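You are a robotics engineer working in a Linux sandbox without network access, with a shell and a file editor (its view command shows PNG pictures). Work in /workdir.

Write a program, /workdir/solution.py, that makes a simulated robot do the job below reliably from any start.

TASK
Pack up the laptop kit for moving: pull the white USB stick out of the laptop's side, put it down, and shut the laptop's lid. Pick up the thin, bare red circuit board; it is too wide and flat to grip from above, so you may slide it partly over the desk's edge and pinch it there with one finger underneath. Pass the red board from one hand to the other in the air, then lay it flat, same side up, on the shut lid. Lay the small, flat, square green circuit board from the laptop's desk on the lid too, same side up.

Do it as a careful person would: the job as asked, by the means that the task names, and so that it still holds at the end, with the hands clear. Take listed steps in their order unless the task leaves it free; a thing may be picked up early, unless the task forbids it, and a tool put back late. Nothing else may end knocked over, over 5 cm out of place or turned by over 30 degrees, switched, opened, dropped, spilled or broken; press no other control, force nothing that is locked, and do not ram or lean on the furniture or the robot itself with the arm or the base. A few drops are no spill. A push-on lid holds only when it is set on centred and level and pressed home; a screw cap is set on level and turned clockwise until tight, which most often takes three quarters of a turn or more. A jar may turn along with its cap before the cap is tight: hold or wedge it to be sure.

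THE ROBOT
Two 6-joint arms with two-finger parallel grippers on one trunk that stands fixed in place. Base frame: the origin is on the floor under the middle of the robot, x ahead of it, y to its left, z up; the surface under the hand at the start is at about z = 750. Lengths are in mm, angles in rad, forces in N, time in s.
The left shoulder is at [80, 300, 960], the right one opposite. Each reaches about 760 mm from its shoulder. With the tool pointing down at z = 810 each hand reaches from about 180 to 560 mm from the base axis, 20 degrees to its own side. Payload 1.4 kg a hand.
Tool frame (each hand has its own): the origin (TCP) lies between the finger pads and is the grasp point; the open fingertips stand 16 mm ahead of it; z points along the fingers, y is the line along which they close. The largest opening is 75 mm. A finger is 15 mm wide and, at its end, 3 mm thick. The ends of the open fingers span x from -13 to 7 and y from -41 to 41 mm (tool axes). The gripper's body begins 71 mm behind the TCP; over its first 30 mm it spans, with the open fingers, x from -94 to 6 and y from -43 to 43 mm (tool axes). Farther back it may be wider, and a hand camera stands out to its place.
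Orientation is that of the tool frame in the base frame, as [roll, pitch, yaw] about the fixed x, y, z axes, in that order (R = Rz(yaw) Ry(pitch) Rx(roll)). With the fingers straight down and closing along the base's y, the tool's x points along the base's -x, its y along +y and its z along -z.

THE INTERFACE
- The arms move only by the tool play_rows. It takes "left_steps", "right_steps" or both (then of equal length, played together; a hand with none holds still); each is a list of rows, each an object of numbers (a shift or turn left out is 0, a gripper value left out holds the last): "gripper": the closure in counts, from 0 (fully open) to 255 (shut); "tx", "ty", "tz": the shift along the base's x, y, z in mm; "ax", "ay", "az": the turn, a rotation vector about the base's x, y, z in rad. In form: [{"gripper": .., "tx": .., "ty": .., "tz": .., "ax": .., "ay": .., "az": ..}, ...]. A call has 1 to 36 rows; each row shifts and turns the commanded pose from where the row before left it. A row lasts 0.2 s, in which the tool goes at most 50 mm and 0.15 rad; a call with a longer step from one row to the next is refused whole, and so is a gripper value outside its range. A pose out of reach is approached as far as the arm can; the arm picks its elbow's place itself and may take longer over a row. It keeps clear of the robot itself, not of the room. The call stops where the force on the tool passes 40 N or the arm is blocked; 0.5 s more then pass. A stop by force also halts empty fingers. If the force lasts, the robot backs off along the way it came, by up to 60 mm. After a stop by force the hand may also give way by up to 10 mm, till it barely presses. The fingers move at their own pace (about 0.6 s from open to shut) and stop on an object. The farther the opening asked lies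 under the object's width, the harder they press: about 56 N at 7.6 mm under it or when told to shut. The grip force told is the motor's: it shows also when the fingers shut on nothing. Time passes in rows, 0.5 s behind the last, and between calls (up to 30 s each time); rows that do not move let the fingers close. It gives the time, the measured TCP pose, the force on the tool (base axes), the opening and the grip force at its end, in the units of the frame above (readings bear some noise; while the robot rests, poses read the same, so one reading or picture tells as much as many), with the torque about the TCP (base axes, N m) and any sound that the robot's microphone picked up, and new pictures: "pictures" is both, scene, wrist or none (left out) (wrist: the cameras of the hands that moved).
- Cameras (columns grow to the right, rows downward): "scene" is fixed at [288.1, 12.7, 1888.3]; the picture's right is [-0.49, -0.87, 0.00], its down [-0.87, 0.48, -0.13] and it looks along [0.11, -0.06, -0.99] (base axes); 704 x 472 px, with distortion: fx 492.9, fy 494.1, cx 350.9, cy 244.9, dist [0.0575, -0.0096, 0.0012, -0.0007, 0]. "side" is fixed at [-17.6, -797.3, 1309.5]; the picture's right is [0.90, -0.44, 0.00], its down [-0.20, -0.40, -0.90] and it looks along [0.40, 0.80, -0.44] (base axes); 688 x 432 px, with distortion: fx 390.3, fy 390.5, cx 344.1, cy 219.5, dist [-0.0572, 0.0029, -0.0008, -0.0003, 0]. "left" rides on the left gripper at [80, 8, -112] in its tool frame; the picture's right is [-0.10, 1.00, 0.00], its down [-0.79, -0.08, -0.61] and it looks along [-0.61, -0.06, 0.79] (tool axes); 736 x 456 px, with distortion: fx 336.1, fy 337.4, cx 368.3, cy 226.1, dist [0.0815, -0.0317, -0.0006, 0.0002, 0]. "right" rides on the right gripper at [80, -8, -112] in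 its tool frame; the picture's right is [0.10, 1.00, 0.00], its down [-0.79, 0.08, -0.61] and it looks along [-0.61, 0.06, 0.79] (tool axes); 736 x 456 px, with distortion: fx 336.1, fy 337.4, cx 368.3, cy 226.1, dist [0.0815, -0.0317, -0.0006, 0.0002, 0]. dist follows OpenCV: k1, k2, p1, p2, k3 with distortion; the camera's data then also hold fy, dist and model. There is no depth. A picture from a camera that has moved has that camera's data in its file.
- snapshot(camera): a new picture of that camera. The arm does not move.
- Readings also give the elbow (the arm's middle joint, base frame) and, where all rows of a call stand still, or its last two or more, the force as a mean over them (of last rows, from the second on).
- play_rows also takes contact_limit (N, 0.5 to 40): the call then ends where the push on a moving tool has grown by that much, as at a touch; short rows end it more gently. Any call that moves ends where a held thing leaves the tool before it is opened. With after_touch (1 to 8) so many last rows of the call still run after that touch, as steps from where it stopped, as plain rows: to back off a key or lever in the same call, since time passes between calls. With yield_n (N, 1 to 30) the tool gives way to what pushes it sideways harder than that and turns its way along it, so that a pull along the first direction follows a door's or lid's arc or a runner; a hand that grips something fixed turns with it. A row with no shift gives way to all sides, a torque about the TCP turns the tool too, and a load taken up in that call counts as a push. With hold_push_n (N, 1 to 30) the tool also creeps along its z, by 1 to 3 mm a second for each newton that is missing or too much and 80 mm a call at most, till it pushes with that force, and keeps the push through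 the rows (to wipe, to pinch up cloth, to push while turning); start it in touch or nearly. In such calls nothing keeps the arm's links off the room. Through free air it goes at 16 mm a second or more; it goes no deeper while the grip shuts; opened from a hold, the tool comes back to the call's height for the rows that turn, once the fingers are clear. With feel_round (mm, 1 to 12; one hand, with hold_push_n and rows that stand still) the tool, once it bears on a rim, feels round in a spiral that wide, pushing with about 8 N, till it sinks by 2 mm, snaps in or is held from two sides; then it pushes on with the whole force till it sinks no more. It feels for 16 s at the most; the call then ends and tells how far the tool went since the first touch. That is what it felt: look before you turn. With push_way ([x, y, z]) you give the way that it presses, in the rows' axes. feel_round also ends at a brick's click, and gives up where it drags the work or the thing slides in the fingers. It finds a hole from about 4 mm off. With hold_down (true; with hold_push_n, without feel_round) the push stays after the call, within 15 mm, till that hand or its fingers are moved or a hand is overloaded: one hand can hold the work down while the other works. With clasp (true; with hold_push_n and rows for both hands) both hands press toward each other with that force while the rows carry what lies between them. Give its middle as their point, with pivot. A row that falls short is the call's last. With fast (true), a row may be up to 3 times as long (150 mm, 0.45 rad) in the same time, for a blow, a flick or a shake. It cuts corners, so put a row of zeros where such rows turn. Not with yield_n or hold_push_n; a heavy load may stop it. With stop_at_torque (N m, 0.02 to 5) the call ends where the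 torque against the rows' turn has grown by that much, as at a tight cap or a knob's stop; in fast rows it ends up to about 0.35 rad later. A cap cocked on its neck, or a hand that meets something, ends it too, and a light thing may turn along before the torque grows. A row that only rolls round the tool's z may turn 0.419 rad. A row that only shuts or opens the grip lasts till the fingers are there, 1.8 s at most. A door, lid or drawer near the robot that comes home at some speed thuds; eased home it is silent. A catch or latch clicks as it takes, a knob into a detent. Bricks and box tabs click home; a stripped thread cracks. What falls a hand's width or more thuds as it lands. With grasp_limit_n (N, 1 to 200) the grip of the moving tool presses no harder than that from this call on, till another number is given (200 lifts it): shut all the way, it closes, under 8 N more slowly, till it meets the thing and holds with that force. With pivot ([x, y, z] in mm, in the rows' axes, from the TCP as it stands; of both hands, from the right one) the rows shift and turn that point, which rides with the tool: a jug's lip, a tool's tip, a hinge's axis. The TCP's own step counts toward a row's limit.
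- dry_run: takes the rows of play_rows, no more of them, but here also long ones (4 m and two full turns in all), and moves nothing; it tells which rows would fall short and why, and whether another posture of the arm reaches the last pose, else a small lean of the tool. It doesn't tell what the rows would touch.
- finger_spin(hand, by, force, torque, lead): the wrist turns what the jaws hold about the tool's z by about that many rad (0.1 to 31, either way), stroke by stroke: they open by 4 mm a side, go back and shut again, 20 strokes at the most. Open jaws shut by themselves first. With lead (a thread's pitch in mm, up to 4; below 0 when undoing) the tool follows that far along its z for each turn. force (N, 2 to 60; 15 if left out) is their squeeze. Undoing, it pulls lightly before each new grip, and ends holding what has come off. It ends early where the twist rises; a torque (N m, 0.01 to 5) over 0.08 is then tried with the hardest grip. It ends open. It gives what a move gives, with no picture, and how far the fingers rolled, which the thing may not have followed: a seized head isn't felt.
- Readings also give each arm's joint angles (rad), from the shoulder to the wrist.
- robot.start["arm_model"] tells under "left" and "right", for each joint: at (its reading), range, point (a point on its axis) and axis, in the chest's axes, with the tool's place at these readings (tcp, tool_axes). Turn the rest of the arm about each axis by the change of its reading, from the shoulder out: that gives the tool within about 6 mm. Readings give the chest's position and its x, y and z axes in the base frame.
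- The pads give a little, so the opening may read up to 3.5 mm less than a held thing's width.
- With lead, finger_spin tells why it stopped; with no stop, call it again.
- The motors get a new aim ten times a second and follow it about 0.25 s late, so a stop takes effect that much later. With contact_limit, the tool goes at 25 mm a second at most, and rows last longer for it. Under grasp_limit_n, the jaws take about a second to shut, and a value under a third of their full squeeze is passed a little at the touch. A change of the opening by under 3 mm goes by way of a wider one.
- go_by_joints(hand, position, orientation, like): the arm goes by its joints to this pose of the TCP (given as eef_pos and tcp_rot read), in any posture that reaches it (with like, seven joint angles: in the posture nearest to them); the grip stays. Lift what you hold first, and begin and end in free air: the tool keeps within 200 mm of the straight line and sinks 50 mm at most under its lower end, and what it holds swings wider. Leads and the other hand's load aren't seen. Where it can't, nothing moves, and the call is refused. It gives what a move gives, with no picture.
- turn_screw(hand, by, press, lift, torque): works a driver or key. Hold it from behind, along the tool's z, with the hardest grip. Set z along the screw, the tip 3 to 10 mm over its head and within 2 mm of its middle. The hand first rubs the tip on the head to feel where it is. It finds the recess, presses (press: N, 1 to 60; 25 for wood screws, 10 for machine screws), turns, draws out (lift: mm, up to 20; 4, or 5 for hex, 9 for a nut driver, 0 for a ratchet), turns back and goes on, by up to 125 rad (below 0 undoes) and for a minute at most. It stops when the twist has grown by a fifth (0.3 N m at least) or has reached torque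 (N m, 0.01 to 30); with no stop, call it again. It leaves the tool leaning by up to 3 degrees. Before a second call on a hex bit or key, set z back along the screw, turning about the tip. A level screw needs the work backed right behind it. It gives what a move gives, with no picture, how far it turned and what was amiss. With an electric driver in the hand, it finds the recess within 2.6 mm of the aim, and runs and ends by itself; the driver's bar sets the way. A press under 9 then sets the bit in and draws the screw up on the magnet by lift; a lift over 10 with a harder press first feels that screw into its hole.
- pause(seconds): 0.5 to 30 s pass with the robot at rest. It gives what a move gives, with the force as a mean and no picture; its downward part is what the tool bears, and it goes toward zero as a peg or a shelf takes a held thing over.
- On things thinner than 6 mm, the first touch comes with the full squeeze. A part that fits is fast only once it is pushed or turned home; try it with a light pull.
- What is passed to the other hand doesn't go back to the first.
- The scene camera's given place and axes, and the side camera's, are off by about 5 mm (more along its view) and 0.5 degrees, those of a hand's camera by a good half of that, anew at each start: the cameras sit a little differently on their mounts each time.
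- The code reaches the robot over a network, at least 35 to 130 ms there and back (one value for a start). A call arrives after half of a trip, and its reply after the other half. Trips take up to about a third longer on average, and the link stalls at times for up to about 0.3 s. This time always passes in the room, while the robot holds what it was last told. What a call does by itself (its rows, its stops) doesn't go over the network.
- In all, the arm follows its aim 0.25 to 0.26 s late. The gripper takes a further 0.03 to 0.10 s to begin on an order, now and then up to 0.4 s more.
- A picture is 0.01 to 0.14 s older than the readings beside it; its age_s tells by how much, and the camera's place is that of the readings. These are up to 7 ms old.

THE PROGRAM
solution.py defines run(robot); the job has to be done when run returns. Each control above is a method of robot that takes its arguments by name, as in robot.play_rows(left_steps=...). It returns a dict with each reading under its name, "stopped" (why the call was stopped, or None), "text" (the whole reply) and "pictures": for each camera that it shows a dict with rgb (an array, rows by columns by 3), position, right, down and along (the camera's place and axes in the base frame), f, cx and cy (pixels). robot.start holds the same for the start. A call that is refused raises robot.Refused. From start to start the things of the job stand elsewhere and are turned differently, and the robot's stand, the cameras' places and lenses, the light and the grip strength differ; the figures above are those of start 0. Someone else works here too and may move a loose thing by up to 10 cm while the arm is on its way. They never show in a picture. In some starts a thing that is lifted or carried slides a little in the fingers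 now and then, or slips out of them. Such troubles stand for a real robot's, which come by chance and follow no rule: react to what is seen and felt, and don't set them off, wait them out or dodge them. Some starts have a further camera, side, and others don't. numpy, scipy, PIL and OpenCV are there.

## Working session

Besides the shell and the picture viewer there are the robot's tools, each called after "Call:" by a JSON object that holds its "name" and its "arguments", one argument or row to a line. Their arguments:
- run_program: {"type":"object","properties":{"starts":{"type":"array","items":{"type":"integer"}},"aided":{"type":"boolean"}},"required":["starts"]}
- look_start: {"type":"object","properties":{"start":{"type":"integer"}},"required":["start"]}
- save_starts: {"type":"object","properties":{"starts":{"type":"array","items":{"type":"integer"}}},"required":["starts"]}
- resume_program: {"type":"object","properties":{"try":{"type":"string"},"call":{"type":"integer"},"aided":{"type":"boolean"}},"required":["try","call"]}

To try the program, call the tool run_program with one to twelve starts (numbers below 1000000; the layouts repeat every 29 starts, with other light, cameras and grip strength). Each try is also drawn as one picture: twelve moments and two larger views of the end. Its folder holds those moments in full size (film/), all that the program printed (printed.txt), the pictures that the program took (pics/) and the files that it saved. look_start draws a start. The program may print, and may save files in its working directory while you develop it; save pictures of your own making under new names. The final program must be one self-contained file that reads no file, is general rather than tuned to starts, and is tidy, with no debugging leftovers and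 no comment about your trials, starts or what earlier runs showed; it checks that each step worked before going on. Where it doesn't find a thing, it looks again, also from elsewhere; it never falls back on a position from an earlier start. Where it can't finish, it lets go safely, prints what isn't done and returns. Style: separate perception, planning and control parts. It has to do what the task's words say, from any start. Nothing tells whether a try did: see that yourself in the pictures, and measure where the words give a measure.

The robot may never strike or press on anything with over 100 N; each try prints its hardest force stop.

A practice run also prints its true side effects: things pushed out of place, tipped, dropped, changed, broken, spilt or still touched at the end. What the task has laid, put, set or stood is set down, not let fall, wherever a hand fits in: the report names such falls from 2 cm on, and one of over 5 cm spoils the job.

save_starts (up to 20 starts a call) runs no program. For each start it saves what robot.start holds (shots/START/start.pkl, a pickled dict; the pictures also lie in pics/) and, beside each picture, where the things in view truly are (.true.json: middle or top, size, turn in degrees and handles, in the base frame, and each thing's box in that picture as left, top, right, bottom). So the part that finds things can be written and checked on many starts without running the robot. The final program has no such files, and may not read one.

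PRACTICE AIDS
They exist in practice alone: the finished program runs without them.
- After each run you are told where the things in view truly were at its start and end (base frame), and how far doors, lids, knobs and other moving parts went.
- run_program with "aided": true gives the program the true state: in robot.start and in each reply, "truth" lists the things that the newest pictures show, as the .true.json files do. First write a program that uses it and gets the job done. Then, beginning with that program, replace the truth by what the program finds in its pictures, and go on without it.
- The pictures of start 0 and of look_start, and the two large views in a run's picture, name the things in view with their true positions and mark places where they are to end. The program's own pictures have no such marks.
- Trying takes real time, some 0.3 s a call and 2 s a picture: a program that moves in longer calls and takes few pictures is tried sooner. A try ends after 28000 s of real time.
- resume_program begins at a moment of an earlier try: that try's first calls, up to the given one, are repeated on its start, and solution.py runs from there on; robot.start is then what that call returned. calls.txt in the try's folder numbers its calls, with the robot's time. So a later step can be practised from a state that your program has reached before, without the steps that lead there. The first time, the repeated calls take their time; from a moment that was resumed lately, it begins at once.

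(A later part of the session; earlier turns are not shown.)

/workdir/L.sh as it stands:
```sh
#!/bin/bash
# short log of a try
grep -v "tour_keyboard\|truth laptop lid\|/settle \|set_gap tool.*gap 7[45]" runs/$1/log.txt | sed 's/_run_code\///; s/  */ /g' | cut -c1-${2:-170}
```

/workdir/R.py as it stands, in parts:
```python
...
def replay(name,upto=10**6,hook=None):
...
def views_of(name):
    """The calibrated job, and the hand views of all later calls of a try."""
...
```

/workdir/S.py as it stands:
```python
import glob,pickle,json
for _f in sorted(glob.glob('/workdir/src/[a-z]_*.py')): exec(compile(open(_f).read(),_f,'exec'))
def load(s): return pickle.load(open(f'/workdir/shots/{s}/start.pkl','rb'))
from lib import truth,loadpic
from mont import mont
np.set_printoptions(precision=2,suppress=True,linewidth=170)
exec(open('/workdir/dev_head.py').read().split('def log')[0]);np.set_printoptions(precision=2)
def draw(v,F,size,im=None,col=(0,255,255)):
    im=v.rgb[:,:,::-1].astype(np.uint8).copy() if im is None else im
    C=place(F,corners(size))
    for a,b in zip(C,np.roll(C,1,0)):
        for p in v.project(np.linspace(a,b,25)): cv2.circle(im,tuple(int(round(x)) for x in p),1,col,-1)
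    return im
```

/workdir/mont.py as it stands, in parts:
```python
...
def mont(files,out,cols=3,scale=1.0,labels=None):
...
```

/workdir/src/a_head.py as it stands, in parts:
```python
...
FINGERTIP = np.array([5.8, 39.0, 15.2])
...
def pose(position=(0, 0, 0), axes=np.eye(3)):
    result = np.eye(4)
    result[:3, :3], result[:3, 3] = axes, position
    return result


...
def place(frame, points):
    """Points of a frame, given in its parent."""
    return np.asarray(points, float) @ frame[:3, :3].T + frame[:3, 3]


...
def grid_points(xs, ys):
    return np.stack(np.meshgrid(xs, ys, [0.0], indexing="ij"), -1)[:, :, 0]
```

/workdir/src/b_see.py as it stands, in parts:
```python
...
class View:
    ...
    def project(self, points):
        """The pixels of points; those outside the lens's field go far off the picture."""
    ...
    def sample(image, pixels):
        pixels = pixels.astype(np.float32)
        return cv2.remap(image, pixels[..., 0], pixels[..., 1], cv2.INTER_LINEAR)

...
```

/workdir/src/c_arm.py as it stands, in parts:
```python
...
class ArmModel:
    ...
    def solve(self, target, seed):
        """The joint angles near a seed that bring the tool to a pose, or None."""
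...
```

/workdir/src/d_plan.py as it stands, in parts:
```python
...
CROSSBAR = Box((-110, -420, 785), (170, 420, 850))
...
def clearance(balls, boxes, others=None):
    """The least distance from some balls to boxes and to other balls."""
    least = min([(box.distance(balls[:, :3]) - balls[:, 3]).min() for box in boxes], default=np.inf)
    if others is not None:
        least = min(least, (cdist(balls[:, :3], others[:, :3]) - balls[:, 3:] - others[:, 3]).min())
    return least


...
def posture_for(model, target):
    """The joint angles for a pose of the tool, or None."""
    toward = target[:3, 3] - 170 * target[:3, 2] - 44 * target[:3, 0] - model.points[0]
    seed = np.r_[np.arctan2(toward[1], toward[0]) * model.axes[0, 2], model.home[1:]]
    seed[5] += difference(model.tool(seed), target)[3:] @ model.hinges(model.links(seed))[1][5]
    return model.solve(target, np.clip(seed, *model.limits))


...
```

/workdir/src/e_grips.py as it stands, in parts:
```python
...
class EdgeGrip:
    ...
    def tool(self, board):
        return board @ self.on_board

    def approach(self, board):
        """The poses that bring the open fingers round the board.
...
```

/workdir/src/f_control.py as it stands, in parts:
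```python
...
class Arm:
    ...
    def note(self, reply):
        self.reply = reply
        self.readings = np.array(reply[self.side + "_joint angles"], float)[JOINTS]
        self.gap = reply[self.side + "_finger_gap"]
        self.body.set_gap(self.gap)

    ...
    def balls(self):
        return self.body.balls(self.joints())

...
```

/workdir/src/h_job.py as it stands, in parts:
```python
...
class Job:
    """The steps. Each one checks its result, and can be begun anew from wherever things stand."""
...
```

Call:
{"name": "run_program", "arguments": {
  "starts": [6,8,18,23,5,7],
  "aided": true
}}

```text
start 6: the program ran to its end; ended at 326 s after 165 calls; force stops 0; side effects: none; picture: runs/014_start6/film.png
truly, at the start (base frame, mm): white usb stick middle [436.0, 249.0, 761.0], turned 3.0 degrees; laptop lid middle [611.0, 48.0, 890.0], turned to 109.0 degrees (shut 0.0, open 109.0); bare circuit board middle [269.0, -273.0, 753.0], turned -94.0 degrees; laptop middle [444.0, 27.0, 761.0], turned 3.0 degrees; control board middle [368.0, -400.0, 755.0], turned -171.0 degrees; mouse receiver middle [398.0, 228.0, 761.0], turned 3.0 degrees; programmer lead middle [490.0, -266.0, 753.0]; phone lead middle [333.0, 391.0, 758.0]; laptop charging plug middle [521.0, 234.0, 761.0], turned 3.0 degrees; upload key middle [524.0, 201.0, 773.0], slid to -0.0 (shut 0.0, open 1.0); mouse middle [540.0, -385.0, 769.0], turned 0.0 degrees; phone lead plug middle [499.0, 475.0, 843.0], turned -28.0 degrees; phone charger middle [499.0, 475.0, 806.0], turned -28.0 degrees; phone lead connector middle [575.0, 298.0, 753.0], turned -59.0 degrees; chip programmer middle [585.0, -226.0, 756.0], turned -24.0 degrees; plain power strip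 middle [542.0, 451.0, 764.0], turned -28.0 degrees
truly, at the end (base frame, mm): white usb stick middle [433.0, 290.0, 754.0], turned 4.0 degrees; laptop lid middle [445.0, 38.0, 779.0], turned to -0.0 degrees (shut 0.0, open 109.0); bare circuit board middle [415.0, 91.0, 785.0], turned -177.0 degrees; laptop middle [444.0, 27.0, 761.0], turned 3.0 degrees; control board middle [400.0, -23.0, 787.0], turned -177.0 degrees; phone lead middle [333.0, 391.0, 758.0]; mouse receiver middle [398.0, 228.0, 761.0], turned 3.0 degrees; programmer lead middle [490.0, -266.0, 753.0]; phone lead plug middle [499.0, 475.0, 843.0], turned -28.0 degrees; phone charger middle [499.0, 475.0, 806.0], turned -28.0 degrees; laptop charging plug middle [521.0, 234.0, 761.0], turned 3.0 degrees; mouse middle [540.0, -385.0, 769.0], turned 0.0 degrees; mouse wheel middle [571.0, -385.0, 773.0], turned to 0.0 degrees (shut 0.0, open 360.0); plain power strip middle [542.0, 451.0, 764.0], turned -28.0 degrees; phone lead connector middle [575.0, 298.0, 753.0], turned -59.0 degrees; chip programmer middle [585.0, -226.0, 756.0], turned -24.0 degrees
truly, parts that move: laptop lid turns from 0 (shut) to 109 (open) degrees: 109 at the start, -0 to 109.1 on the way, -0 at the end; upload key slides from 0 (shut) to 1 (open) mm: -0 at the start, -0 to -0 on the way, -0 at the end; laptop power key slides from 0 (shut) to 1 (open) mm: -0 at the start, -0 to -0 on the way, -0 at the end; mouse wheel turns from 0 (shut) to 360 (open) degrees: 0 at the start, 0 to 0 on the way, 0 at the end
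Trouble: the red board does not overhang as it should.
The laptop kit is packed.

start 8: the program ran to its end; ended at 300 s after 161 calls; force stops 0; side effects: none; picture: runs/014_start8/film.png
truly, at the start (base frame, mm): white usb stick middle [486.0, 299.0, 761.0], turned 3.0 degrees; laptop lid middle [661.0, 98.0, 890.0], turned to 109.0 degrees (shut 0.0, open 109.0); bare circuit board middle [416.0, -218.0, 753.0], turned 178.0 degrees; laptop middle [494.0, 77.0, 761.0], turned 3.0 degrees; control board middle [326.0, -320.0, 755.0], turned -50.0 degrees; mouse receiver middle [448.0, 278.0, 761.0], turned 3.0 degrees; phone lead middle [383.0, 441.0, 758.0]; programmer lead middle [540.0, -216.0, 753.0]; laptop charging plug middle [571.0, 284.0, 761.0], turned 3.0 degrees; upload key middle [574.0, 251.0, 773.0], slid to -0.0 (shut 0.0, open 1.0); mouse middle [590.0, -335.0, 769.0], turned 0.0 degrees; mouse wheel middle [621.0, -335.0, 773.0], turned to 0.0 degrees (shut 0.0, open 360.0); phone lead connector middle [625.0, 348.0, 753.0], turned -59.0 degrees; phone lead plug middle [549.0, 525.0, 843.0], turned -28.0 degrees; phone charger middle [549.0, 525.0, 806.0], turned -28.0 degrees; chip programmer middle [635.0, -176.0, 756.0], turned -24.0 degrees
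truly, at the end (base frame, mm): white usb stick middle [486.0, 341.0, 754.0], turned 4.0 degrees; laptop lid middle [495.0, 88.0, 779.0], turned to -0.0 degrees (shut 0.0, open 109.0); bare circuit board middle [438.0, 184.0, 785.0], turned -177.0 degrees; laptop middle [494.0, 77.0, 761.0], turned 3.0 degrees; control board middle [452.0, -18.0, 787.0], turned -87.0 degrees; phone lead middle [383.0, 441.0, 758.0]; mouse receiver middle [448.0, 278.0, 761.0], turned 3.0 degrees; laptop charging plug middle [571.0, 284.0, 761.0], turned 3.0 degrees; programmer lead middle [540.0, -216.0, 753.0]; mouse middle [590.0, -335.0, 769.0], turned 0.0 degrees; phone lead plug middle [549.0, 525.0, 843.0], turned -28.0 degrees; phone charger middle [549.0, 525.0, 806.0], turned -28.0 degrees; phone lead connector middle [625.0, 348.0, 753.0], turned -59.0 degrees; plain power strip middle [592.0, 501.0, 764.0], turned -28.0 degrees; laptop charging lead middle [671.0, 386.0, 770.0]; chip programmer middle [635.0, -176.0, 756.0], turned -24.0 degrees
truly, parts that move: laptop lid turns from 0 (shut) to 109 (open) degrees: 109 at the start, -0 to 109.1 on the way, -0 at the end; upload key slides from 0 (shut) to 1 (open) mm: -0 at the start, -0 to -0 on the way, -0 at the end; mouse wheel turns from 0 (shut) to 360 (open) degrees: 0 at the start, 0 to 0 on the way, 0 at the end; laptop power key slides from 0 (shut) to 1 (open) mm: -0 at the start, -0 to -0 on the way, -0 at the end
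The laptop kit is packed.

start 18: the program ran to its end; ended at 311 s after 163 calls; force stops 0; side effects: none; picture: runs/014_start18/film.png
truly, at the start (base frame, mm): white usb stick middle [436.0, 199.0, 761.0], turned 3.0 degrees; laptop lid middle [611.0, -2.0, 890.0], turned to 109.0 degrees (shut 0.0, open 109.0); bare circuit board middle [357.0, -414.0, 753.0], turned 43.0 degrees; laptop middle [444.0, -23.0, 761.0], turned 3.0 degrees; control board middle [247.0, -391.0, 755.0], turned -25.0 degrees; phone lead middle [333.0, 341.0, 758.0]; programmer lead middle [490.0, -316.0, 753.0]; phone lead plug middle [499.0, 425.0, 843.0], turned -28.0 degrees; mouse receiver middle [398.0, 178.0, 761.0], turned 3.0 degrees; phone charger middle [499.0, 425.0, 806.0], turned -28.0 degrees; laptop charging plug middle [521.0, 184.0, 761.0], turned 3.0 degrees; plain power strip middle [542.0, 401.0, 764.0], turned -28.0 degrees; upload key middle [524.0, 151.0, 773.0], slid to -0.0 (shut 0.0, open 1.0); phone lead connector middle [575.0, 248.0, 753.0], turned -59.0 degrees; mouse middle [540.0, -435.0, 769.0], turned 0.0 degrees; chip programmer middle [585.0, -276.0, 756.0], turned -24.0 degrees
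truly, at the end (base frame, mm): white usb stick middle [434.0, 242.0, 754.0], turned 3.0 degrees; laptop lid middle [445.0, -12.0, 779.0], turned to -0.0 degrees (shut 0.0, open 109.0); bare circuit board middle [416.0, 40.0, 785.0], turned 3.0 degrees; laptop middle [444.0, -23.0, 761.0], turned 3.0 degrees; control board middle [431.0, -69.0, 787.0], turned 3.0 degrees; phone lead middle [333.0, 341.0, 758.0]; phone charger middle [499.0, 425.0, 806.0], turned -28.0 degrees; mouse receiver middle [398.0, 178.0, 761.0], turned 3.0 degrees; programmer lead middle [490.0, -316.0, 753.0]; plain power strip middle [542.0, 401.0, 764.0], turned -28.0 degrees; mouse middle [540.0, -435.0, 769.0], turned 0.0 degrees; laptop charging plug middle [521.0, 184.0, 761.0], turned 3.0 degrees; phone lead connector middle [575.0, 248.0, 753.0], turned -59.0 degrees; chip programmer middle [585.0, -276.0, 756.0], turned -24.0 degrees; laptop mains plug middle [619.0, 364.0, 803.0], turned -28.0 degrees; laptop charging lead middle [621.0, 286.0, 770.0]
truly, parts that move: laptop lid turns from 0 (shut) to 109 (open) degrees: 109 at the start, -0 to 109.1 on the way, -0 at the end; upload key slides from 0 (shut) to 1 (open) mm: -0 at the start, -0 to -0 on the way, -0 at the end; laptop power key slides from 0 (shut) to 1 (open) mm: -0 at the start, -0 to -0 on the way, -0 at the end; mouse wheel turns from 0 (shut) to 360 (open) degrees: 0 at the start, 0 to 0 on the way, 0 at the end
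The laptop kit is packed.

start 23: the program ran to its end; ended at 475 s after 213 calls; force stops 0; side effects: none; picture: runs/014_start23/film.png
truly, at the start (base frame, mm): white usb stick middle [436.0, 249.0, 761.0], turned 3.0 degrees; laptop lid middle [611.0, 48.0, 890.0], turned to 109.0 degrees (shut 0.0, open 109.0); bare circuit board middle [348.0, -338.0, 753.0], turned 90.0 degrees; laptop middle [444.0, 27.0, 761.0], turned 3.0 degrees; control board middle [255.0, -290.0, 755.0], turned 92.0 degrees; mouse receiver middle [398.0, 228.0, 761.0], turned 3.0 degrees; programmer lead middle [490.0, -266.0, 753.0]; phone lead middle [333.0, 391.0, 758.0]; laptop charging plug middle [521.0, 234.0, 761.0], turned 3.0 degrees; upload key middle [524.0, 201.0, 773.0], slid to -0.0 (shut 0.0, open 1.0); mouse middle [540.0, -385.0, 769.0], turned 0.0 degrees; phone lead plug middle [499.0, 475.0, 843.0], turned -28.0 degrees; phone charger middle [499.0, 475.0, 806.0], turned -28.0 degrees; phone lead connector middle [575.0, 298.0, 753.0], turned -59.0 degrees; mouse wheel middle [571.0, -385.0, 773.0], turned to 0.0 degrees (shut 0.0, open 360.0); chip programmer middle [585.0, -226.0, 756.0], turned -24.0 degrees
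truly, at the end (base frame, mm): white usb stick middle [436.0, 249.0, 761.0], turned 3.0 degrees; laptop lid middle [611.0, 48.0, 890.0], turned to 109.0 degrees (shut 0.0, open 109.0); bare circuit board middle [348.0, -338.0, 753.0], turned 90.0 degrees; laptop middle [444.0, 27.0, 761.0], turned 3.0 degrees; control board middle [255.0, -290.0, 755.0], turned 92.0 degrees; phone lead middle [333.0, 391.0, 758.0]; mouse receiver middle [398.0, 228.0, 761.0], turned 3.0 degrees; programmer lead middle [490.0, -266.0, 753.0]; laptop charging plug middle [521.0, 234.0, 761.0], turned 3.0 degrees; mouse middle [540.0, -385.0, 769.0], turned 0.0 degrees; upload key middle [524.0, 201.0, 773.0], slid to -0.0 (shut 0.0, open 1.0); plain power strip middle [542.0, 451.0, 764.0], turned -28.0 degrees; mouse wheel middle [571.0, -385.0, 773.0], turned to 0.0 degrees (shut 0.0, open 360.0); phone lead connector middle [575.0, 298.0, 753.0], turned -59.0 degrees; chip programmer middle [585.0, -226.0, 756.0], turned -24.0 degrees; laptop charging lead middle [621.0, 336.0, 770.0]
truly, parts that move: laptop lid turns from 0 (shut) to 109 (open) degrees: 109 at the start, 109 to 109 on the way, 109 at the end; upload key slides from 0 (shut) to 1 (open) mm: -0 at the start, -0 to -0 on the way, -0 at the end; mouse wheel turns from 0 (shut) to 360 (open) degrees: 0 at the start, 0 to 0 on the way, 0 at the end; laptop power key slides from 0 (shut) to 1 (open) mm: -0 at the start, -0 to -0 on the way, -0 at the end
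Trouble: the hands' cameras did not see the keyboard well enough.
Trouble: the hands' cameras did not see the keyboard well enough.
Trouble: the hands' cameras did not see the keyboard well enough.
Trouble: the hands' cameras did not see the keyboard well enough.
Trouble: the hands' cameras did not see the keyboard well enough.
Trouble: the hands' cameras did not see the keyboard well enough.
Not done: find the laptop; unplug the white stick and put it down; shut the lid; pick up the red board and pass it to the other hand; lay the red board on the lid; lay the green board on the lid; take the hands away.

start 5: the program ran to its end; ended at 271 s after 148 calls; force stops 0; side effects: none; picture: runs/014_start5/film.png
truly, at the start (base frame, mm): white usb stick middle [486.0, 249.0, 761.0], turned 3.0 degrees; laptop lid middle [661.0, 48.0, 890.0], turned to 109.0 degrees (shut 0.0, open 109.0); bare circuit board middle [345.0, -293.0, 753.0], turned -153.0 degrees; laptop middle [494.0, 27.0, 761.0], turned 3.0 degrees; control board middle [469.0, -358.0, 755.0], turned 176.0 degrees; mouse receiver middle [448.0, 228.0, 761.0], turned 3.0 degrees; phone lead middle [383.0, 391.0, 758.0]; programmer lead middle [540.0, -266.0, 753.0]; laptop charging plug middle [571.0, 234.0, 761.0], turned 3.0 degrees; phone lead plug middle [549.0, 475.0, 843.0], turned -28.0 degrees; upload key middle [574.0, 201.0, 773.0], slid to -0.0 (shut 0.0, open 1.0); mouse middle [590.0, -385.0, 769.0], turned 0.0 degrees; phone charger middle [549.0, 475.0, 806.0], turned -28.0 degrees; phone lead connector middle [625.0, 298.0, 753.0], turned -59.0 degrees; plain power strip middle [592.0, 451.0, 764.0], turned -28.0 degrees; chip programmer middle [635.0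, -226.0, 756.0], turned -24.0 degrees
truly, at the end (base frame, mm): white usb stick middle [482.0, 289.0, 754.0], turned 4.0 degrees; laptop lid middle [495.0, 38.0, 779.0], turned to -0.0 degrees (shut 0.0, open 109.0); bare circuit board middle [441.0, 90.0, 785.0], turned -132.0 degrees; laptop middle [494.0, 27.0, 761.0], turned 3.0 degrees; control board middle [454.0, -69.0, 787.0], turned 138.0 degrees; phone lead middle [383.0, 391.0, 758.0]; mouse receiver middle [448.0, 228.0, 761.0], turned 3.0 degrees; programmer lead middle [540.0, -266.0, 753.0]; phone lead plug middle [549.0, 475.0, 843.0], turned -28.0 degrees; phone charger middle [549.0, 475.0, 806.0], turned -28.0 degrees; laptop charging plug middle [571.0, 235.0, 761.0], turned 3.0 degrees; mouse middle [590.0, -385.0, 769.0], turned 0.0 degrees; plain power strip middle [592.0, 451.0, 764.0], turned -28.0 degrees; phone lead connector middle [625.0, 298.0, 753.0], turned -59.0 degrees; chip programmer middle [635.0, -226.0, 756.0], turned -24.0 degrees; laptop charging lead middle [671.0, 336.0, 770.0]
truly, parts that move: laptop lid turns from 0 (shut) to 109 (open) degrees: 109 at the start, -0 to 109.1 on the way, -0 at the end; upload key slides from 0 (shut) to 1 (open) mm: -0 at the start, -0 to -0 on the way, -0 at the end; laptop power key slides from 0 (shut) to 1 (open) mm: -0 at the start, -0 to -0 on the way, -0 at the end; mouse wheel turns from 0 (shut) to 360 (open) degrees: 0 at the start, 0 to 0 on the way, 0 at the end
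The laptop kit is packed.

start 7: the program ran to its end; ended at 301 s after 155 calls; force stops 0; side effects: none; picture: runs/014_start7/film.png
truly, at the start (base frame, mm): white usb stick middle [486.0, 199.0, 761.0], turned 3.0 degrees; laptop lid middle [661.0, -2.0, 890.0], turned to 109.0 degrees (shut 0.0, open 109.0); bare circuit board middle [368.0, -294.0, 753.0], turned -31.0 degrees; laptop middle [494.0, -23.0, 761.0], turned 3.0 degrees; control board middle [390.0, -404.0, 755.0], turned 167.0 degrees; phone lead middle [383.0, 341.0, 758.0]; mouse receiver middle [448.0, 178.0, 761.0], turned 3.0 degrees; programmer lead middle [540.0, -316.0, 753.0]; phone lead plug middle [549.0, 425.0, 843.0], turned -28.0 degrees; phone charger middle [549.0, 425.0, 806.0], turned -28.0 degrees; laptop charging plug middle [571.0, 184.0, 761.0], turned 3.0 degrees; plain power strip middle [592.0, 401.0, 764.0], turned -28.0 degrees; mouse middle [590.0, -435.0, 769.0], turned 0.0 degrees; laptop power key middle [593.0, -164.0, 773.0], slid to -0.0 (shut 0.0, open 1.0); upload key middle [574.0, 151.0, 773.0], slid to -0.0 (shut 0.0, open 1.0); chip programmer middle [635.0, -276.0, 756.0], turned -24.0 degrees
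truly, at the end (base frame, mm): white usb stick middle [481.0, 240.0, 754.0], turned 5.0 degrees; laptop lid middle [495.0, -12.0, 779.0], turned to -0.0 degrees (shut 0.0, open 109.0); bare circuit board middle [329.0, -237.0, 753.0], turned 28.0 degrees; laptop middle [494.0, -23.0, 761.0], turned 3.0 degrees; control board middle [396.0, -466.0, 755.0], turned 90.0 degrees; phone lead middle [383.0, 341.0, 758.0]; mouse receiver middle [448.0, 178.0, 761.0], turned 3.0 degrees; phone lead plug middle [549.0, 425.0, 843.0], turned -28.0 degrees; phone charger middle [549.0, 425.0, 806.0], turned -28.0 degrees; programmer lead middle [540.0, -316.0, 753.0]; plain power strip middle [592.0, 401.0, 764.0], turned -28.0 degrees; laptop charging plug middle [571.0, 184.0, 761.0], turned 3.0 degrees; mouse middle [590.0, -435.0, 769.0], turned 0.0 degrees; current sensor middle [255.0, 611.0, 754.0], turned 25.0 degrees; red load wire middle [293.0, 645.0, 785.0]; phone lead connector middle [625.0, 248.0, 753.0], turned -59.0 degrees
truly, parts that move: laptop lid turns from 0 (shut) to 109 (open) degrees: 109 at the start, -0 to 109.1 on the way, -0 at the end; laptop power key slides from 0 (shut) to 1 (open) mm: -0 at the start, -0 to -0 on the way, -0 at the end; upload key slides from 0 (shut) to 1 (open) mm: -0 at the start, -0 to -0 on the way, -0 at the end
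Trouble: the left hand cannot reach its place.
Trouble: the left hand cannot reach its place.
Trouble: the left hand cannot reach its place.
Trouble: the left hand cannot reach its place.
Trouble: the left hand cannot reach its place.
Trouble: the left hand cannot reach its place.
Not done: pick up the red board and pass it to the other hand; lay the red board on the lid; lay the green board on the lid; take the hands away.
```

```bash
cd /workdir; grep -v truth runs/014_start23/log.txt | grep "cal\|TROUBLE" | cut -c1-200 | head -8; echo; ./L.sh 014_start7 | grep -v truth | sed -n '/plan_handover/,$p' | head -40; echo; ./L.sh 014_start6 | grep -B22 -A8 TROUBLE
```

```text
#2 t1 l calibrate/tour_keyboard/set_gap tool [398.2 301.  885.5] miss [0. 0. 0.] F [-0.1 -0.7 -0.2] gap 75.0  
#4 t5 l _run_code/calibrate/tour_keyboard tool [322.5 265.  872.4] miss [2.3 1.4 0.1] F [1.5 0.5 0.7] gap 75.0  
#5 t6 l calibrate/tour_keyboard/look tool [322.5 265.  872.4] miss [2.3 1.4 0.1] F [ 0.3 -0.7  1.4] gap 75.0  
#6 t9 l _run_code/calibrate/tour_keyboard tool [383.2 118.  893.5] miss [ 1.6 -1.6 -1.1] F [ 5.   0.1 -1.5] gap 75.0  
#7 t10 l calibrate/tour_keyboard/look tool [383.  117.1 893.5] miss [ 1.9 -0.7 -1. ] F [ 1.9  0.4 -0.4] gap 75.0  
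#8 t13 l _run_code/calibrate/tour_keyboard tool [384.8 156.9 862.4] miss [ 0.  -0.4  0.1] F [1.2 0.2 0.5] gap 75.0  
#9 t14 l calibrate/tour_keyboard/look tool [384.8 156.9 862.4] miss [ 0.  -0.4  0.1] F [-1.1  3.2  0.4] gap 75.0  
#10 t18 l _run_code/calibrate/tour_keyboard tool [445.3 185.3 871.5] miss [-0.5  1.1  1. ] F [-5.2 -0.7 -0.6] gap 75.0  

 plan_handover [ 308.2 -248.9 810.8][-0.2 0.9 -0.4] (1.4s)
#107 t198 r pass_red/pinch_red/set_gap tool [ 290.1 -409. 803.7] miss [-1.5 -0.8 -0.2] F [ 0.8 -0.1 -2.3] gap 40.0 
#108 t204 r pass_red/pinch_red/travel tool [ 243.3 -461.2 753.1] miss [0.7 0.2 0.5] F [-0.3 3.2 3.3] gap 40.0 
#109 t207 r pass_red/pinch_red/glide tool [ 245.2 -434.5 751.4] miss [-1.4 3.5 2.2] F [-0.5 -1.5 0.1] gap 40.0 
#110 t208 r pass_red/pinch_red/glide tool [ 242.8 -428.7 755.6] miss [ 1. -2.2 2. ] F [ 0. -1.7 -3.1] gap 40.0 
#111 t210 r pinch_red/grip/set_gap tool [ 241.1 -420.1 774.8] miss [ 2.7 -10.8 -17.3] F [ 0.1 -2. 1.1] gap 5.0 
#112 t213 r pass_red/pinch_red/glide tool [ 303.6 -432.4 798.8] miss [0.3 1.7 2.7] F [-2. 1.4 0.5] gap 5.0 
#113 t216 r hand_over/carry/glide tool [ 304.6 -248.2 809.1] miss [ 3.6 -0.7 1.7] F [ 1.5 -4.1 -3.7] gap 5.0 
#115 t222 l pass_red/hand_over/travel tool [ 316.3 -192.8 859. ] miss [ 0.1 -0.3 -1.9] F [-1.1 1.5 0.5] gap 75.2 
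#116 t223 l pass_red/hand_over/look tool [ 316.3 -192.7 859. ] miss [ 0.1 -0.4 -1.8] F [-1.9 4.6 0.3] gap 75.2 
 find_board red z806 [ 332.2 -219.6 808.9] yaw 17.1 tilt 26.0 [24 18 19 21] (0.1s)
!!! TROUBLE the left hand cannot reach its place
#118 t228 l recover/park/travel tool [329.8 328.1 900. ] miss [0.1 1.9 0.5] F [ 2.8 -0.3 0.5] gap 75.2 
#119 t229 r hand_over/carry/glide tool [ 304.5 -247.7 809.1] miss [ 3.7 -1.2 1.7] F [ 0.8 -1.2 -2.8] gap 5.0 
#121 t234 l pass_red/hand_over/travel tool [ 315.7 -192.5 858.4] miss [ 0.3 -0.1 -1.2] F [ 0.2 1.3 -0.1] gap 75.2 
#122 t234 l pass_red/hand_over/look tool [ 315.7 -192.5 858.4] miss [ 0.3 -0.1 -1.2] F [-2. 3.8 0.8] gap 75.2 
 find_board red z806 [ 332.3 -219.3 809.2] yaw 17.1 tilt 25.9 [24 18 19 20] (0.1s)
!!! TROUBLE the left hand cannot reach its place
#124 t240 l recover/park/travel tool [330.9 328.3 900.7] miss [-1. 1.7 -0.1] F [ 6.2 -0.4 0.7] gap 75.2 
#125 t240 r hand_over/carry/glide tool [ 304.6 -247.8 809.3] miss [ 3.6 -1.1 1.5] F [ 0.4 -0.3 -2.8] gap 5.0 
#127 t245 l pass_red/hand_over/travel tool [ 315.4 -192.9 859.3] miss [ 1. 0.4 -1.8] F [-4.8 8.9 0.5] gap 75.2 
#128 t246 l pass_red/hand_over/look tool [ 315.4 -192.9 859.3] miss [ 1. 0.4 -1.8] F [-3. 5.8 0.5] gap 75.2 
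 find_board red z807 [ 331.9 -219.7 809.9] yaw 17.2 tilt 25.8 [24 18 19 20] (0.1s)
!!! TROUBLE the left hand cannot reach its place
#130 t251 l recover/park/travel tool [329.5 328.3 899.3] miss [0.4 1.6 1.2] F [ 4.3 -0.2 -0.6] gap 75.2 
#131 t252 r hand_over/carry/glide tool [ 304.9 -247.7 809.4] miss [ 3.2 -1.2 1.4] F [-0.1 -0.5 -2.8] gap 5.0 
#133 t257 l pass_red/hand_over/travel tool [ 315.6 -194.3 860.6] miss [ 1. 1.7 -3. ] F [-3.4 6.5 -0.9] gap 75.2 
#134 t258 l pass_red/hand_over/look tool [ 315.6 -194.3 860.6] miss [ 1. 1.7 -3. ] F [-3.2 6. -0.8] gap 75.2 
 find_board red z807 [ 332.4 -219.7 809.9] yaw 17.1 tilt 26.1 [24 18 19 21] (0.1s)
!!! TROUBLE the left hand cannot reach its place
#136 t263 l recover/park/travel tool [329.7 328.4 900. ] miss [0.1 1.6 0.6] F [ 4.5 -0.6 0.8] gap 75.2 
#137 t264 r hand_over/carry/glide tool [ 305.2 -247.8 809.8] miss [ 3. -1.1 1. ] F [ 0.5 -1. -1.3] gap 5.0 
#139 t269 l pass_red/hand_over/travel tool [ 316.7 -192.1 859.7] miss [ 0. -0.6 -1.8] F [-1.5 4.3 -0.3] gap 75.2 
#140 t270 l pass_red/hand_over/look tool [ 315.7 -193.2 860.5] miss [ 1. 0.6 -2.6] F [-3.2 5.2 -0.1] gap 75.2 
 find_board red z807 [ 332.1 -219.8 810.4] yaw 17.3 tilt 25.9 [24 18 19 20] (0.1s)
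!!! TROUBLE the left hand cannot reach its place
#142 t275 l recover/park/travel tool [329.7 327.7 899.8] miss [0.2 2.2 0.7] F [ 4.4 -0.8 -0.7] gap 75.2 
#143 t276 r hand_over/carry/glide tool [ 305.2 -247.8 809.8] miss [ 3. -1.1 1. ] F [ 0.4 -0.4 -2.2] gap 5.0 
#145 t281 l pass_red/hand_over/travel tool [ 316. -193.8 860.7] miss [ 0.8 1.1 -2.9] F [-3. 7.1 0.9] gap 75.2 
#146 t282 l pass_red/hand_over/look tool [ 315.7 -194. 860.8] miss [ 1.1 1.3 -2.9] F [-3.1 5.6 0. ] gap 75.2 

 plan_pinch dip 28 at [ 196.6 -465.2 753. ] (0.8s)
 best_of slide the red board 19.5 n 2 k 1
#71 t149 r slide_red/take/travel tool [ 267.7 -278.5 805.3] miss [-0.2 -0.9 -0.9] F [3.7 0.3 0.2] gap 75.0 
 truth white usb stick [433.0, 290.0, 754.0] 4.0 90 
 truth bare circuit board [269.0, -273.0, 753.0] -94.0 0 
 truth control board [368.0, -400.0, 755.0] -171.0 0 
#72 t150 r take/check_board/look tool [ 267.7 -278.5 805.3] miss [-0.2 -0.9 -0.9] F [ 3.1 -0.2 -1.9] gap 75.0 
 find_board red z755 [ 269.3 -274. 756. ] yaw -93.6 tilt 0.1 [24 16 12 24] (0.1s)
#73 t152 r take/close_on/glide tool [ 277.5 -277.9 787.2] miss [-0.1 -0.8 -0.2] F [-2.4 -0.3 1.8] gap 75.0 
#74 t153 r take/close_on/glide tool [ 274.7 -277.8 773.8] miss [ 2.7 -0.9 -0.9] F [-0.9 -1.1 4.9] gap 74.9 
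#75 t155 r take/close_on/glide tool [ 270.3 -278.4 773.3] miss [-4.9 0.4 -0.4] F [ 1.9 -0.4 -2. ] gap 75.0 
#76 t158 r take/close_on/glide tool [ 258.8 -274.7 768.4] miss [ 1.8 -1.8 -1.3] F [-1.2 -1. -0.9] gap 75.0 
#77 t159 r close_on/grip/set_gap tool [ 259.1 -275.6 768.8] miss [ 1.4 -0.9 -1.6] F [ 2.7 -0.7 -0.1] gap 69.1 
#79 t171 r pass_red/slide_red/glide tool [ 222. -405.4 774.2] miss [ 11.3 -34.5 -6.2] F [-1.8 12.3 7. ] gap 69.1 
#80 t173 r slide_red/set_down/glide tool [ 222.1 -405.4 773.8] miss [ 11.1 -34.4 -9.3] F [ 2.3 9.3 10.2] gap 69.1 
#82 t176 r slide_red/let_go/glide tool [ 234.3 -436.9 776. ] miss [ 1.3 -2.8 0.2] F [ 0.9 1.1 -2. ] gap 74.7 
#83 t177 r slide_red/let_go/glide tool [ 241.2 -438.7 801.9] miss [ 0. -1. 1.8] F [-1.1 -0.6 -2.1] gap 74.7 
 truth white usb stick [433.0, 290.0, 754.0] 4.0 90 
 truth bare circuit board [218.0, -397.0, 753.0] 0.0 0 
 truth control board [368.0, -400.0, 755.0] -171.0 0 
#85 t178 r slide_red/check_board/look tool [ 241.6 -439. 801.8] miss [-0.4 -0.7 1.9] F [-0.8 0. -3.2] gap 74.7 
 find_board red z755 [ 217.7 -398.2 755.8] yaw 1.2 tilt 0.0 [23 23 23 13] (0.1s)
!!! TROUBLE the red board does not overhang as it should
#88 t183 r recover/park/travel tool [ 329.5 -332.2 901.3] miss [ 0.4 2.2 -0.6] F [ 3.6 0.3 -1.8] gap 74.7 
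#90 t185 r pass_red/survey/travel tool [ 251.9 -338.5 955.5] miss [-1.9 -1.5 0.1] F [3. 1.1 0.8] gap 74.7 
 truth white usb stick [433.0, 290.0, 754.0] 4.0 90 
 truth bare circuit board [218.0, -397.0, 753.0] 0.0 0 
 truth control board [368.0, -400.0, 755.0] -171.0 0 
#91 t186 r pass_red/survey/look tool [ 251.9 -338.5 955.5] miss [-1.9 -1.5 0.1] F [2.7 0.9 1.4] gap 74.7 
 find_board red z755 [ 219.5 -400. 755.3] yaw 0.0 tilt 0.0 [10 0 16 17] (0.1s)
 find_board green z755 [ 368.5 -400.1 755.3] yaw 8.7 tilt 0.1 [18 23 0 24] (0.1s)
```

```bash
cd /workdir && cat mont.py; ls runs/014_start23/pics | head -30
```

```text
import cv2,sys,numpy as np
def mont(files,out,cols=3,scale=1.0,labels=None):
    ims=[cv2.imread(f) if isinstance(f,str) else f for f in files]
    h=max(i.shape[0] for i in ims); w=max(i.shape[1] for i in ims)
    rows=(len(ims)+cols-1)//cols
    M=np.zeros((rows*h,cols*w,3),np.uint8)
    for k,i in enumerate(ims):
        i=i.copy()
        lab=labels[k] if labels else (files[k][-28:] if isinstance(files[k],str) else str(k))
        cv2.putText(i,lab,(5,18),0,0.6,(0,255,255),2)
        M[k//cols*h:k//cols*h+i.shape[0],k%cols*w:k%cols*w+i.shape[1]]=i
    if scale!=1: M=cv2.resize(M,None,fx=scale,fy=scale,interpolation=cv2.INTER_AREA)
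    cv2.imwrite(out,M)
if __name__=='__main__':
    mont(sys.argv[4:],sys.argv[1],int(sys.argv[2]),float(sys.argv[3]))
000_left.json
000_left.png
000_right.json
000_right.png
000_scene.json
000_scene.png
000_side.json
000_side.png
001_scene.json
001_scene.png
005_left.json
005_left.png
008_left.json
008_left.png
011_left.json
011_left.png
014_left.json
014_left.png
016_left.json
016_left.png
019_left.json
019_left.png
022_left.json
022_left.png
028_right.json
028_right.png
031_right.json
031_right.png
033_right.json
033_right.png
```

```bash
cd /workdir && cat > t41.py <<'E'
from R import *
job,V=views_of('014_start6')
for k in (77,78,79,80,81,82):
    n,kw,r=job.calls[k-1]
    print(k,n,len(kw.get('right_steps',[])),r['right_eef_pos'],r['right_tcp_rot'],r['right_force'],r['right_wrist_torque'],r['right_joint angles'])
    a=job.right;a.note(r);T=a.tool();print('   tool',T[:3,3],'z',T[:3,2],'y',T[:3,1],'bar',clearance(a.balls(),[CROSSBAR]), 'tips',place(T,[FINGERTIP,FINGERTIP*[1,-1,1]]).ravel())
print(job.calls[78][2]['text'][:900])
print(job.right.model.errors, job.desk.keyboard[:3,3])
E
python3 t41.py; ls runs/014_start6/film; sed -n 76,84p runs/014_start6/calls.txt | cut -c1-200
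```

```text
77 play_rows 1 [256.6, -277.4, 763.4] [-3.119, -0.161, 1.49] [2.7, -0.7, -0.1] [0.0, 0.04, -0.03] [-0.241, 0.244, 0.0, 2.641, 0.305, 1.415, 1.405]
   tool [ 259.15 -275.58  768.76] z [ 0.01  0.2  -0.98] y [ 1.   -0.07 -0.  ] bar 23.899450710373998 tips [ 298.63 -269.54  754.96  220.81 -264.2   755.1 ]
78 play_rows 36 [240.5, -379.2, 768.0] [-3.089, -0.224, 2.58] [-0.6, 0.4, 1.4] [0.01, -0.03, -0.06] [-0.426, 0.482, 0.0, 2.255, 0.634, 1.592, 0.134]
   tool [ 244.15 -378.04  769.21] z [-0.19  0.11 -0.98] y [ 0.52  0.85 -0.  ] bar 32.88898713561357 tips [ 256.95 -340.15  755.56  216.06 -406.58  755.69]
79 play_rows 19 [217.9, -406.8, 774.5] [3.026, -0.269, -3.109] [-1.8, 12.3, 7.0] [-0.09, -0.12, 0.44] [-0.466, 0.482, 0.0, 2.25, 0.7, 1.595, -0.48]
   tool [ 222.03 -405.35  774.18] z [-0.23  0.14 -0.96] y [-0.    0.99  0.15] bar 31.712472086118936 tips [ 212.68 -364.82  766.71  212.98 -441.95  755.09]
80 play_rows 3 [217.9, -406.7, 774.4] [3.023, -0.272, -3.108] [2.3, 9.3, 10.2] [-0.06, -0.29, 0.37] [-0.466, 0.489, 0.0, 2.244, 0.705, 1.595, -0.48]
   tool [ 222.13 -405.41  773.79] z [-0.24  0.15 -0.96] y [-0.    0.99  0.15] bar 31.637050804472473 tips [ 212.74 -364.86  766.48  212.99 -441.95  754.65]
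81 play_rows 1 [218.2, -407.3, 774.6] [3.03, -0.274, -3.126] [4.6, 9.2, 10.7] [-0.12, -0.05, 0.2] [-0.469, 0.489, 0.0, 2.243, 0.705, 1.599, -0.466]
   tool [ 221.91 -406.06  773.99] z [-0.24  0.14 -0.96] y [0.01 0.99 0.14] bar 31.910030604986744 tips [ 213.12 -365.43  766.43  212.15 -442.6   755.14]
82 play_rows 6 [230.7, -438.3, 777.0] [-3.114, -0.237, 3.135] [0.9, 1.1, -2.0] [0.08, -0.02, -0.04] [-0.489, 0.473, 0.0, 2.218, 0.651, 1.703, -0.471]
   tool [ 234.29 -436.88  776.04] z [-0.21  0.01 -0.98] y [0.   1.   0.01] bar 40.094850881893024 tips [ 225.52 -397.69  762.9   225.46 -475.68  761.83]
clock: 171.4
left_eef_pos: [331.6, 328.4, 904.4]
left_tcp_rot: [-3.131, -0.01, 3.119]
left_force: [0.3, -0.3, -1.1]
left_wrist_torque: [-0.04, -0.03, 0.05]
left_finger_gap: 0.1
left_gripper_force: 33.4
left_joint angles: [-0.093, 0.222, 0.0, 1.885, 1.047, 1.562, -0.115]
left_elbow: [139.5, 308.5, 1217.1]
right_eef_pos: [217.9, -406.8, 774.5]
right_tcp_rot: [3.026, -0.269, -3.109]
right_force: [-1.8, 12.3, 7.0]
right_wrist_torque: [-0.09, -0.12, 0.44]
right_finger_gap: 69.1
right_gripper_force: 31.7
right_joint angles: [-0.466, 0.482, 0.0, 2.25, 0.7, 1.595, -0.48]
right_elbow: [185.5, -365.0, 1194.9]
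right joints allow a turn about the tool's z of: [2.269, -1.571]
chest position: [0.2, 0.1, 960.1]
chest axes: [[1.0, 0.0, 0.0], [0.0, 1.0, -0.0003], [0.0, 0.0003, 1.0]]
[-0.01 -0.01  0.01 -0.02 -0.04 -0.02  4.38  1.34 -6.07 -0.    0.    0.   -0.16  0.09  0.11  0.78 -0.09 -0.32] [454.32  39.64 773.19]
00_0s.png
01_13s.png
02_39s.png
03_57s.png
04_88s.png
05_106s.png
06_135s.png
07_167s.png
08_210s.png
09_255s.png
10_320s.png
11_326s.png
76 157.9 s play_rows
77 159.2 s play_rows
78 167.0 s play_rows
79 171.4 s play_rows
80 172.6 s play_rows
81 173.8 s play_rows
82 175.7 s play_rows
83 176.9 s play_rows
84 177.7 s play_rows
```

View /workdir/runs/014_start6/film.png

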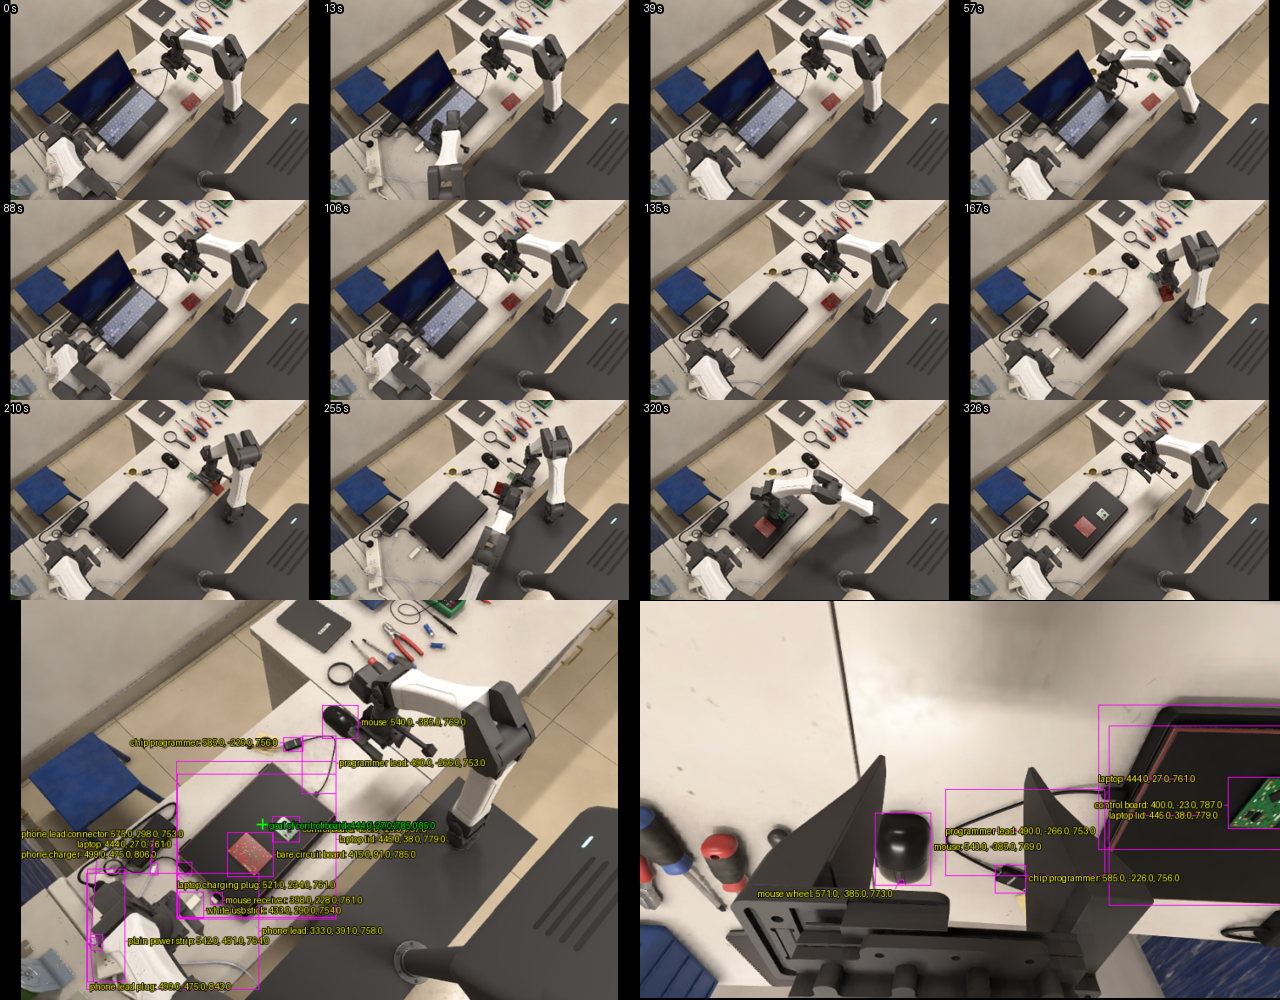

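```bash
cd /workdir && cat > t42.py <<'E'
from R import *
import sys
def top(V,ks,z=750,x=(150,640),y=(-700,-60)):
    P=grid_points(np.arange(x[1],x[0],-1.),np.arange(y[1],y[0],-1.))+z*Z
    out=np.zeros(P.shape[:2]+(3,),np.uint8)
    for k in ks[::-1]:
        v=V[k];px=v.project(P);c=v.sample(v.rgb,px);m=v.sample(v.clear,px)>.99
        out[m]=c[m][:,::-1]
    for yy in range(-700,-60,50): cv2.putText(out,str(yy),(int(y[1]-yy)-15,12),0,.35,(255,0,0),1);cv2.line(out,(int(y[1]-yy),14),(int(y[1]-yy),22),(255,0,0))
    for xx in range(200,640,50): cv2.putText(out,str(xx),(0,int(x[1]-xx)+3),0,.35,(255,0,0),1)
    return out
if __name__=='__main__':
  ims=[]
  for n in sys.argv[1:]:
    job,V=views_of(n);ks=[k for k,v in V.items() if v.side=='right'][:3]
    ims.append(top(V,ks))
  mont(ims,'v/top.png',2,labels=['']*9)
E
python3 t42.py 014_start6 014_start8 014_start18 014_start5
```

```text
(no output)
```

View /workdir/v/top.png

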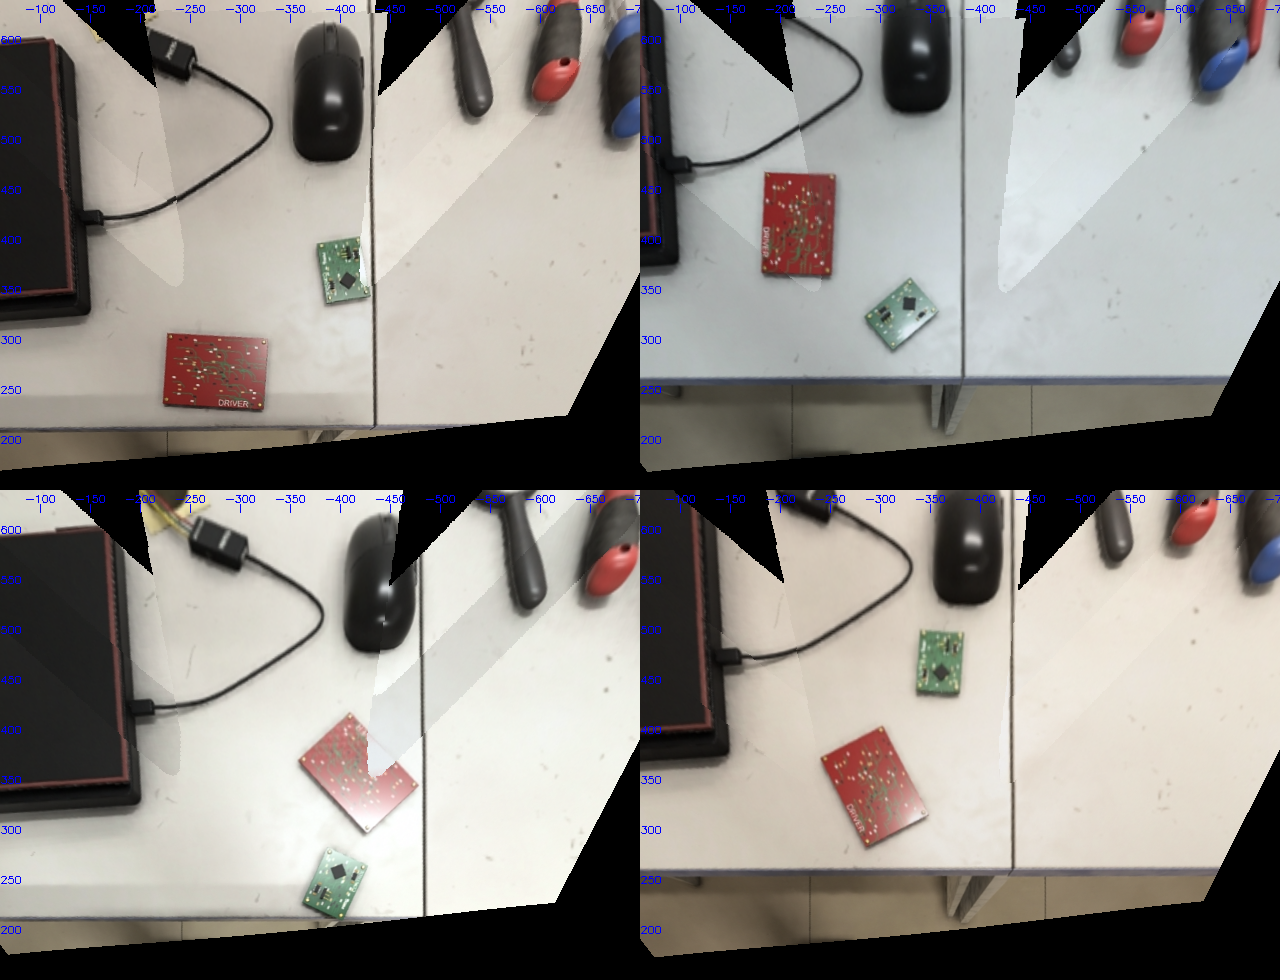

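```bash
cd /workdir && cat > t43.py <<'E'
from R import *
import S
sl=S.straight_line
def sl2(model,joints,targets,step=8.0):
    r=sl(model,joints,targets,step)
    if r is None and sys._getframe(1).f_code.co_name=='glide':
        print('start',joints,'\n',model.limits+model.errors[:6])
        for t in targets:
            print(t[:3,3],t[:3,2],model.solve(t,joints),posture_for(model,t))
    return r
S.straight_line=sl2
tg=Job.taking_grip
def tg2(self,b):
    g=tg(self,b);print('grip',g.side,g.lean,[posture_for(self.left.model,t) for t in [g.tool(b)@pose(-50*Z)]+g.approach(b)]);return g
Job.taking_grip=tg2
replay('014_start7',118)
E
python3 t43.py; grep "  cal\|TROUBLE" runs/014_start23/log.txt | cut -c1-200 | head -6
```

```text
grip 1 0.0 [array([1.01, 0.85, 1.19, 0.64, 1.63, 1.32]), array([0.98, 0.77, 1.55, 0.15, 1.56, 1.29]), array([0.98, 0.83, 1.51, 0.13, 1.56, 1.29]), array([0.99, 0.86, 1.44, 0.18, 1.57, 1.29]), array([1.01, 1.04, 1.  , 0.64, 1.63, 1.31])]
grip -1 -0.2 [array([ 1.09,  0.87,  1.13,  0.75,  1.48, -1.81]), array([ 1.08,  0.77,  1.53,  0.24,  1.43, -1.8 ]), array([ 1.08,  0.83,  1.5 ,  0.22,  1.43, -1.8 ]), array([ 1.09,  0.85,  1.42,  0.26,  1.43, -1.8 ]), array([ 1.11,  1.05,  0.97,  0.73,  1.49, -1.8 ])]
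start [1.01 0.85 1.19 0.64 1.63 1.32] 
 [[-2.59 -1.55  0.04 -1.61  0.03 -2.03]
 [ 3.02  2.04  3.06  1.46  3.11  2.09]]
[ 328.79 -197.76  836.24] [ 0.14 -0.56 -0.82] None [ 1.08  0.77  1.53  0.24  1.43 -1.8 ]
Trouble: the left hand cannot reach its place.
    cal 5 4 [0.4 0.3 0.3 0.4 0.3] [455.6  40.4 771.6] yaw 3.5 tilt 0.0
    cal 7 4 [0.4 0.3 0.3 0.3 0.3 0.3 0.4] [455.3  40.2 772.4] yaw 3.5 tilt 0.0
!!! TROUBLE the hands' cameras did not see the keyboard well enough
    cal 7 4 [0.5 0.3 0.3 0.3 0.3 0.4 0.4] [455.3  40.5 772.3] yaw 3.5 tilt 0.0
    cal 7 4 [0.5 0.3 0.3 0.3 0.3 0.4 0.4] [455.3  40.4 772.3] yaw 3.5 tilt 0.0
!!! TROUBLE the hands' cameras did not see the keyboard well enough
```

```bash
cd /workdir && ls runs/014_start23/pics/*.png | sed -n 6,19p | xargs python3 mont.py v/m.png 4 0.5
```

```text
(no output)
```

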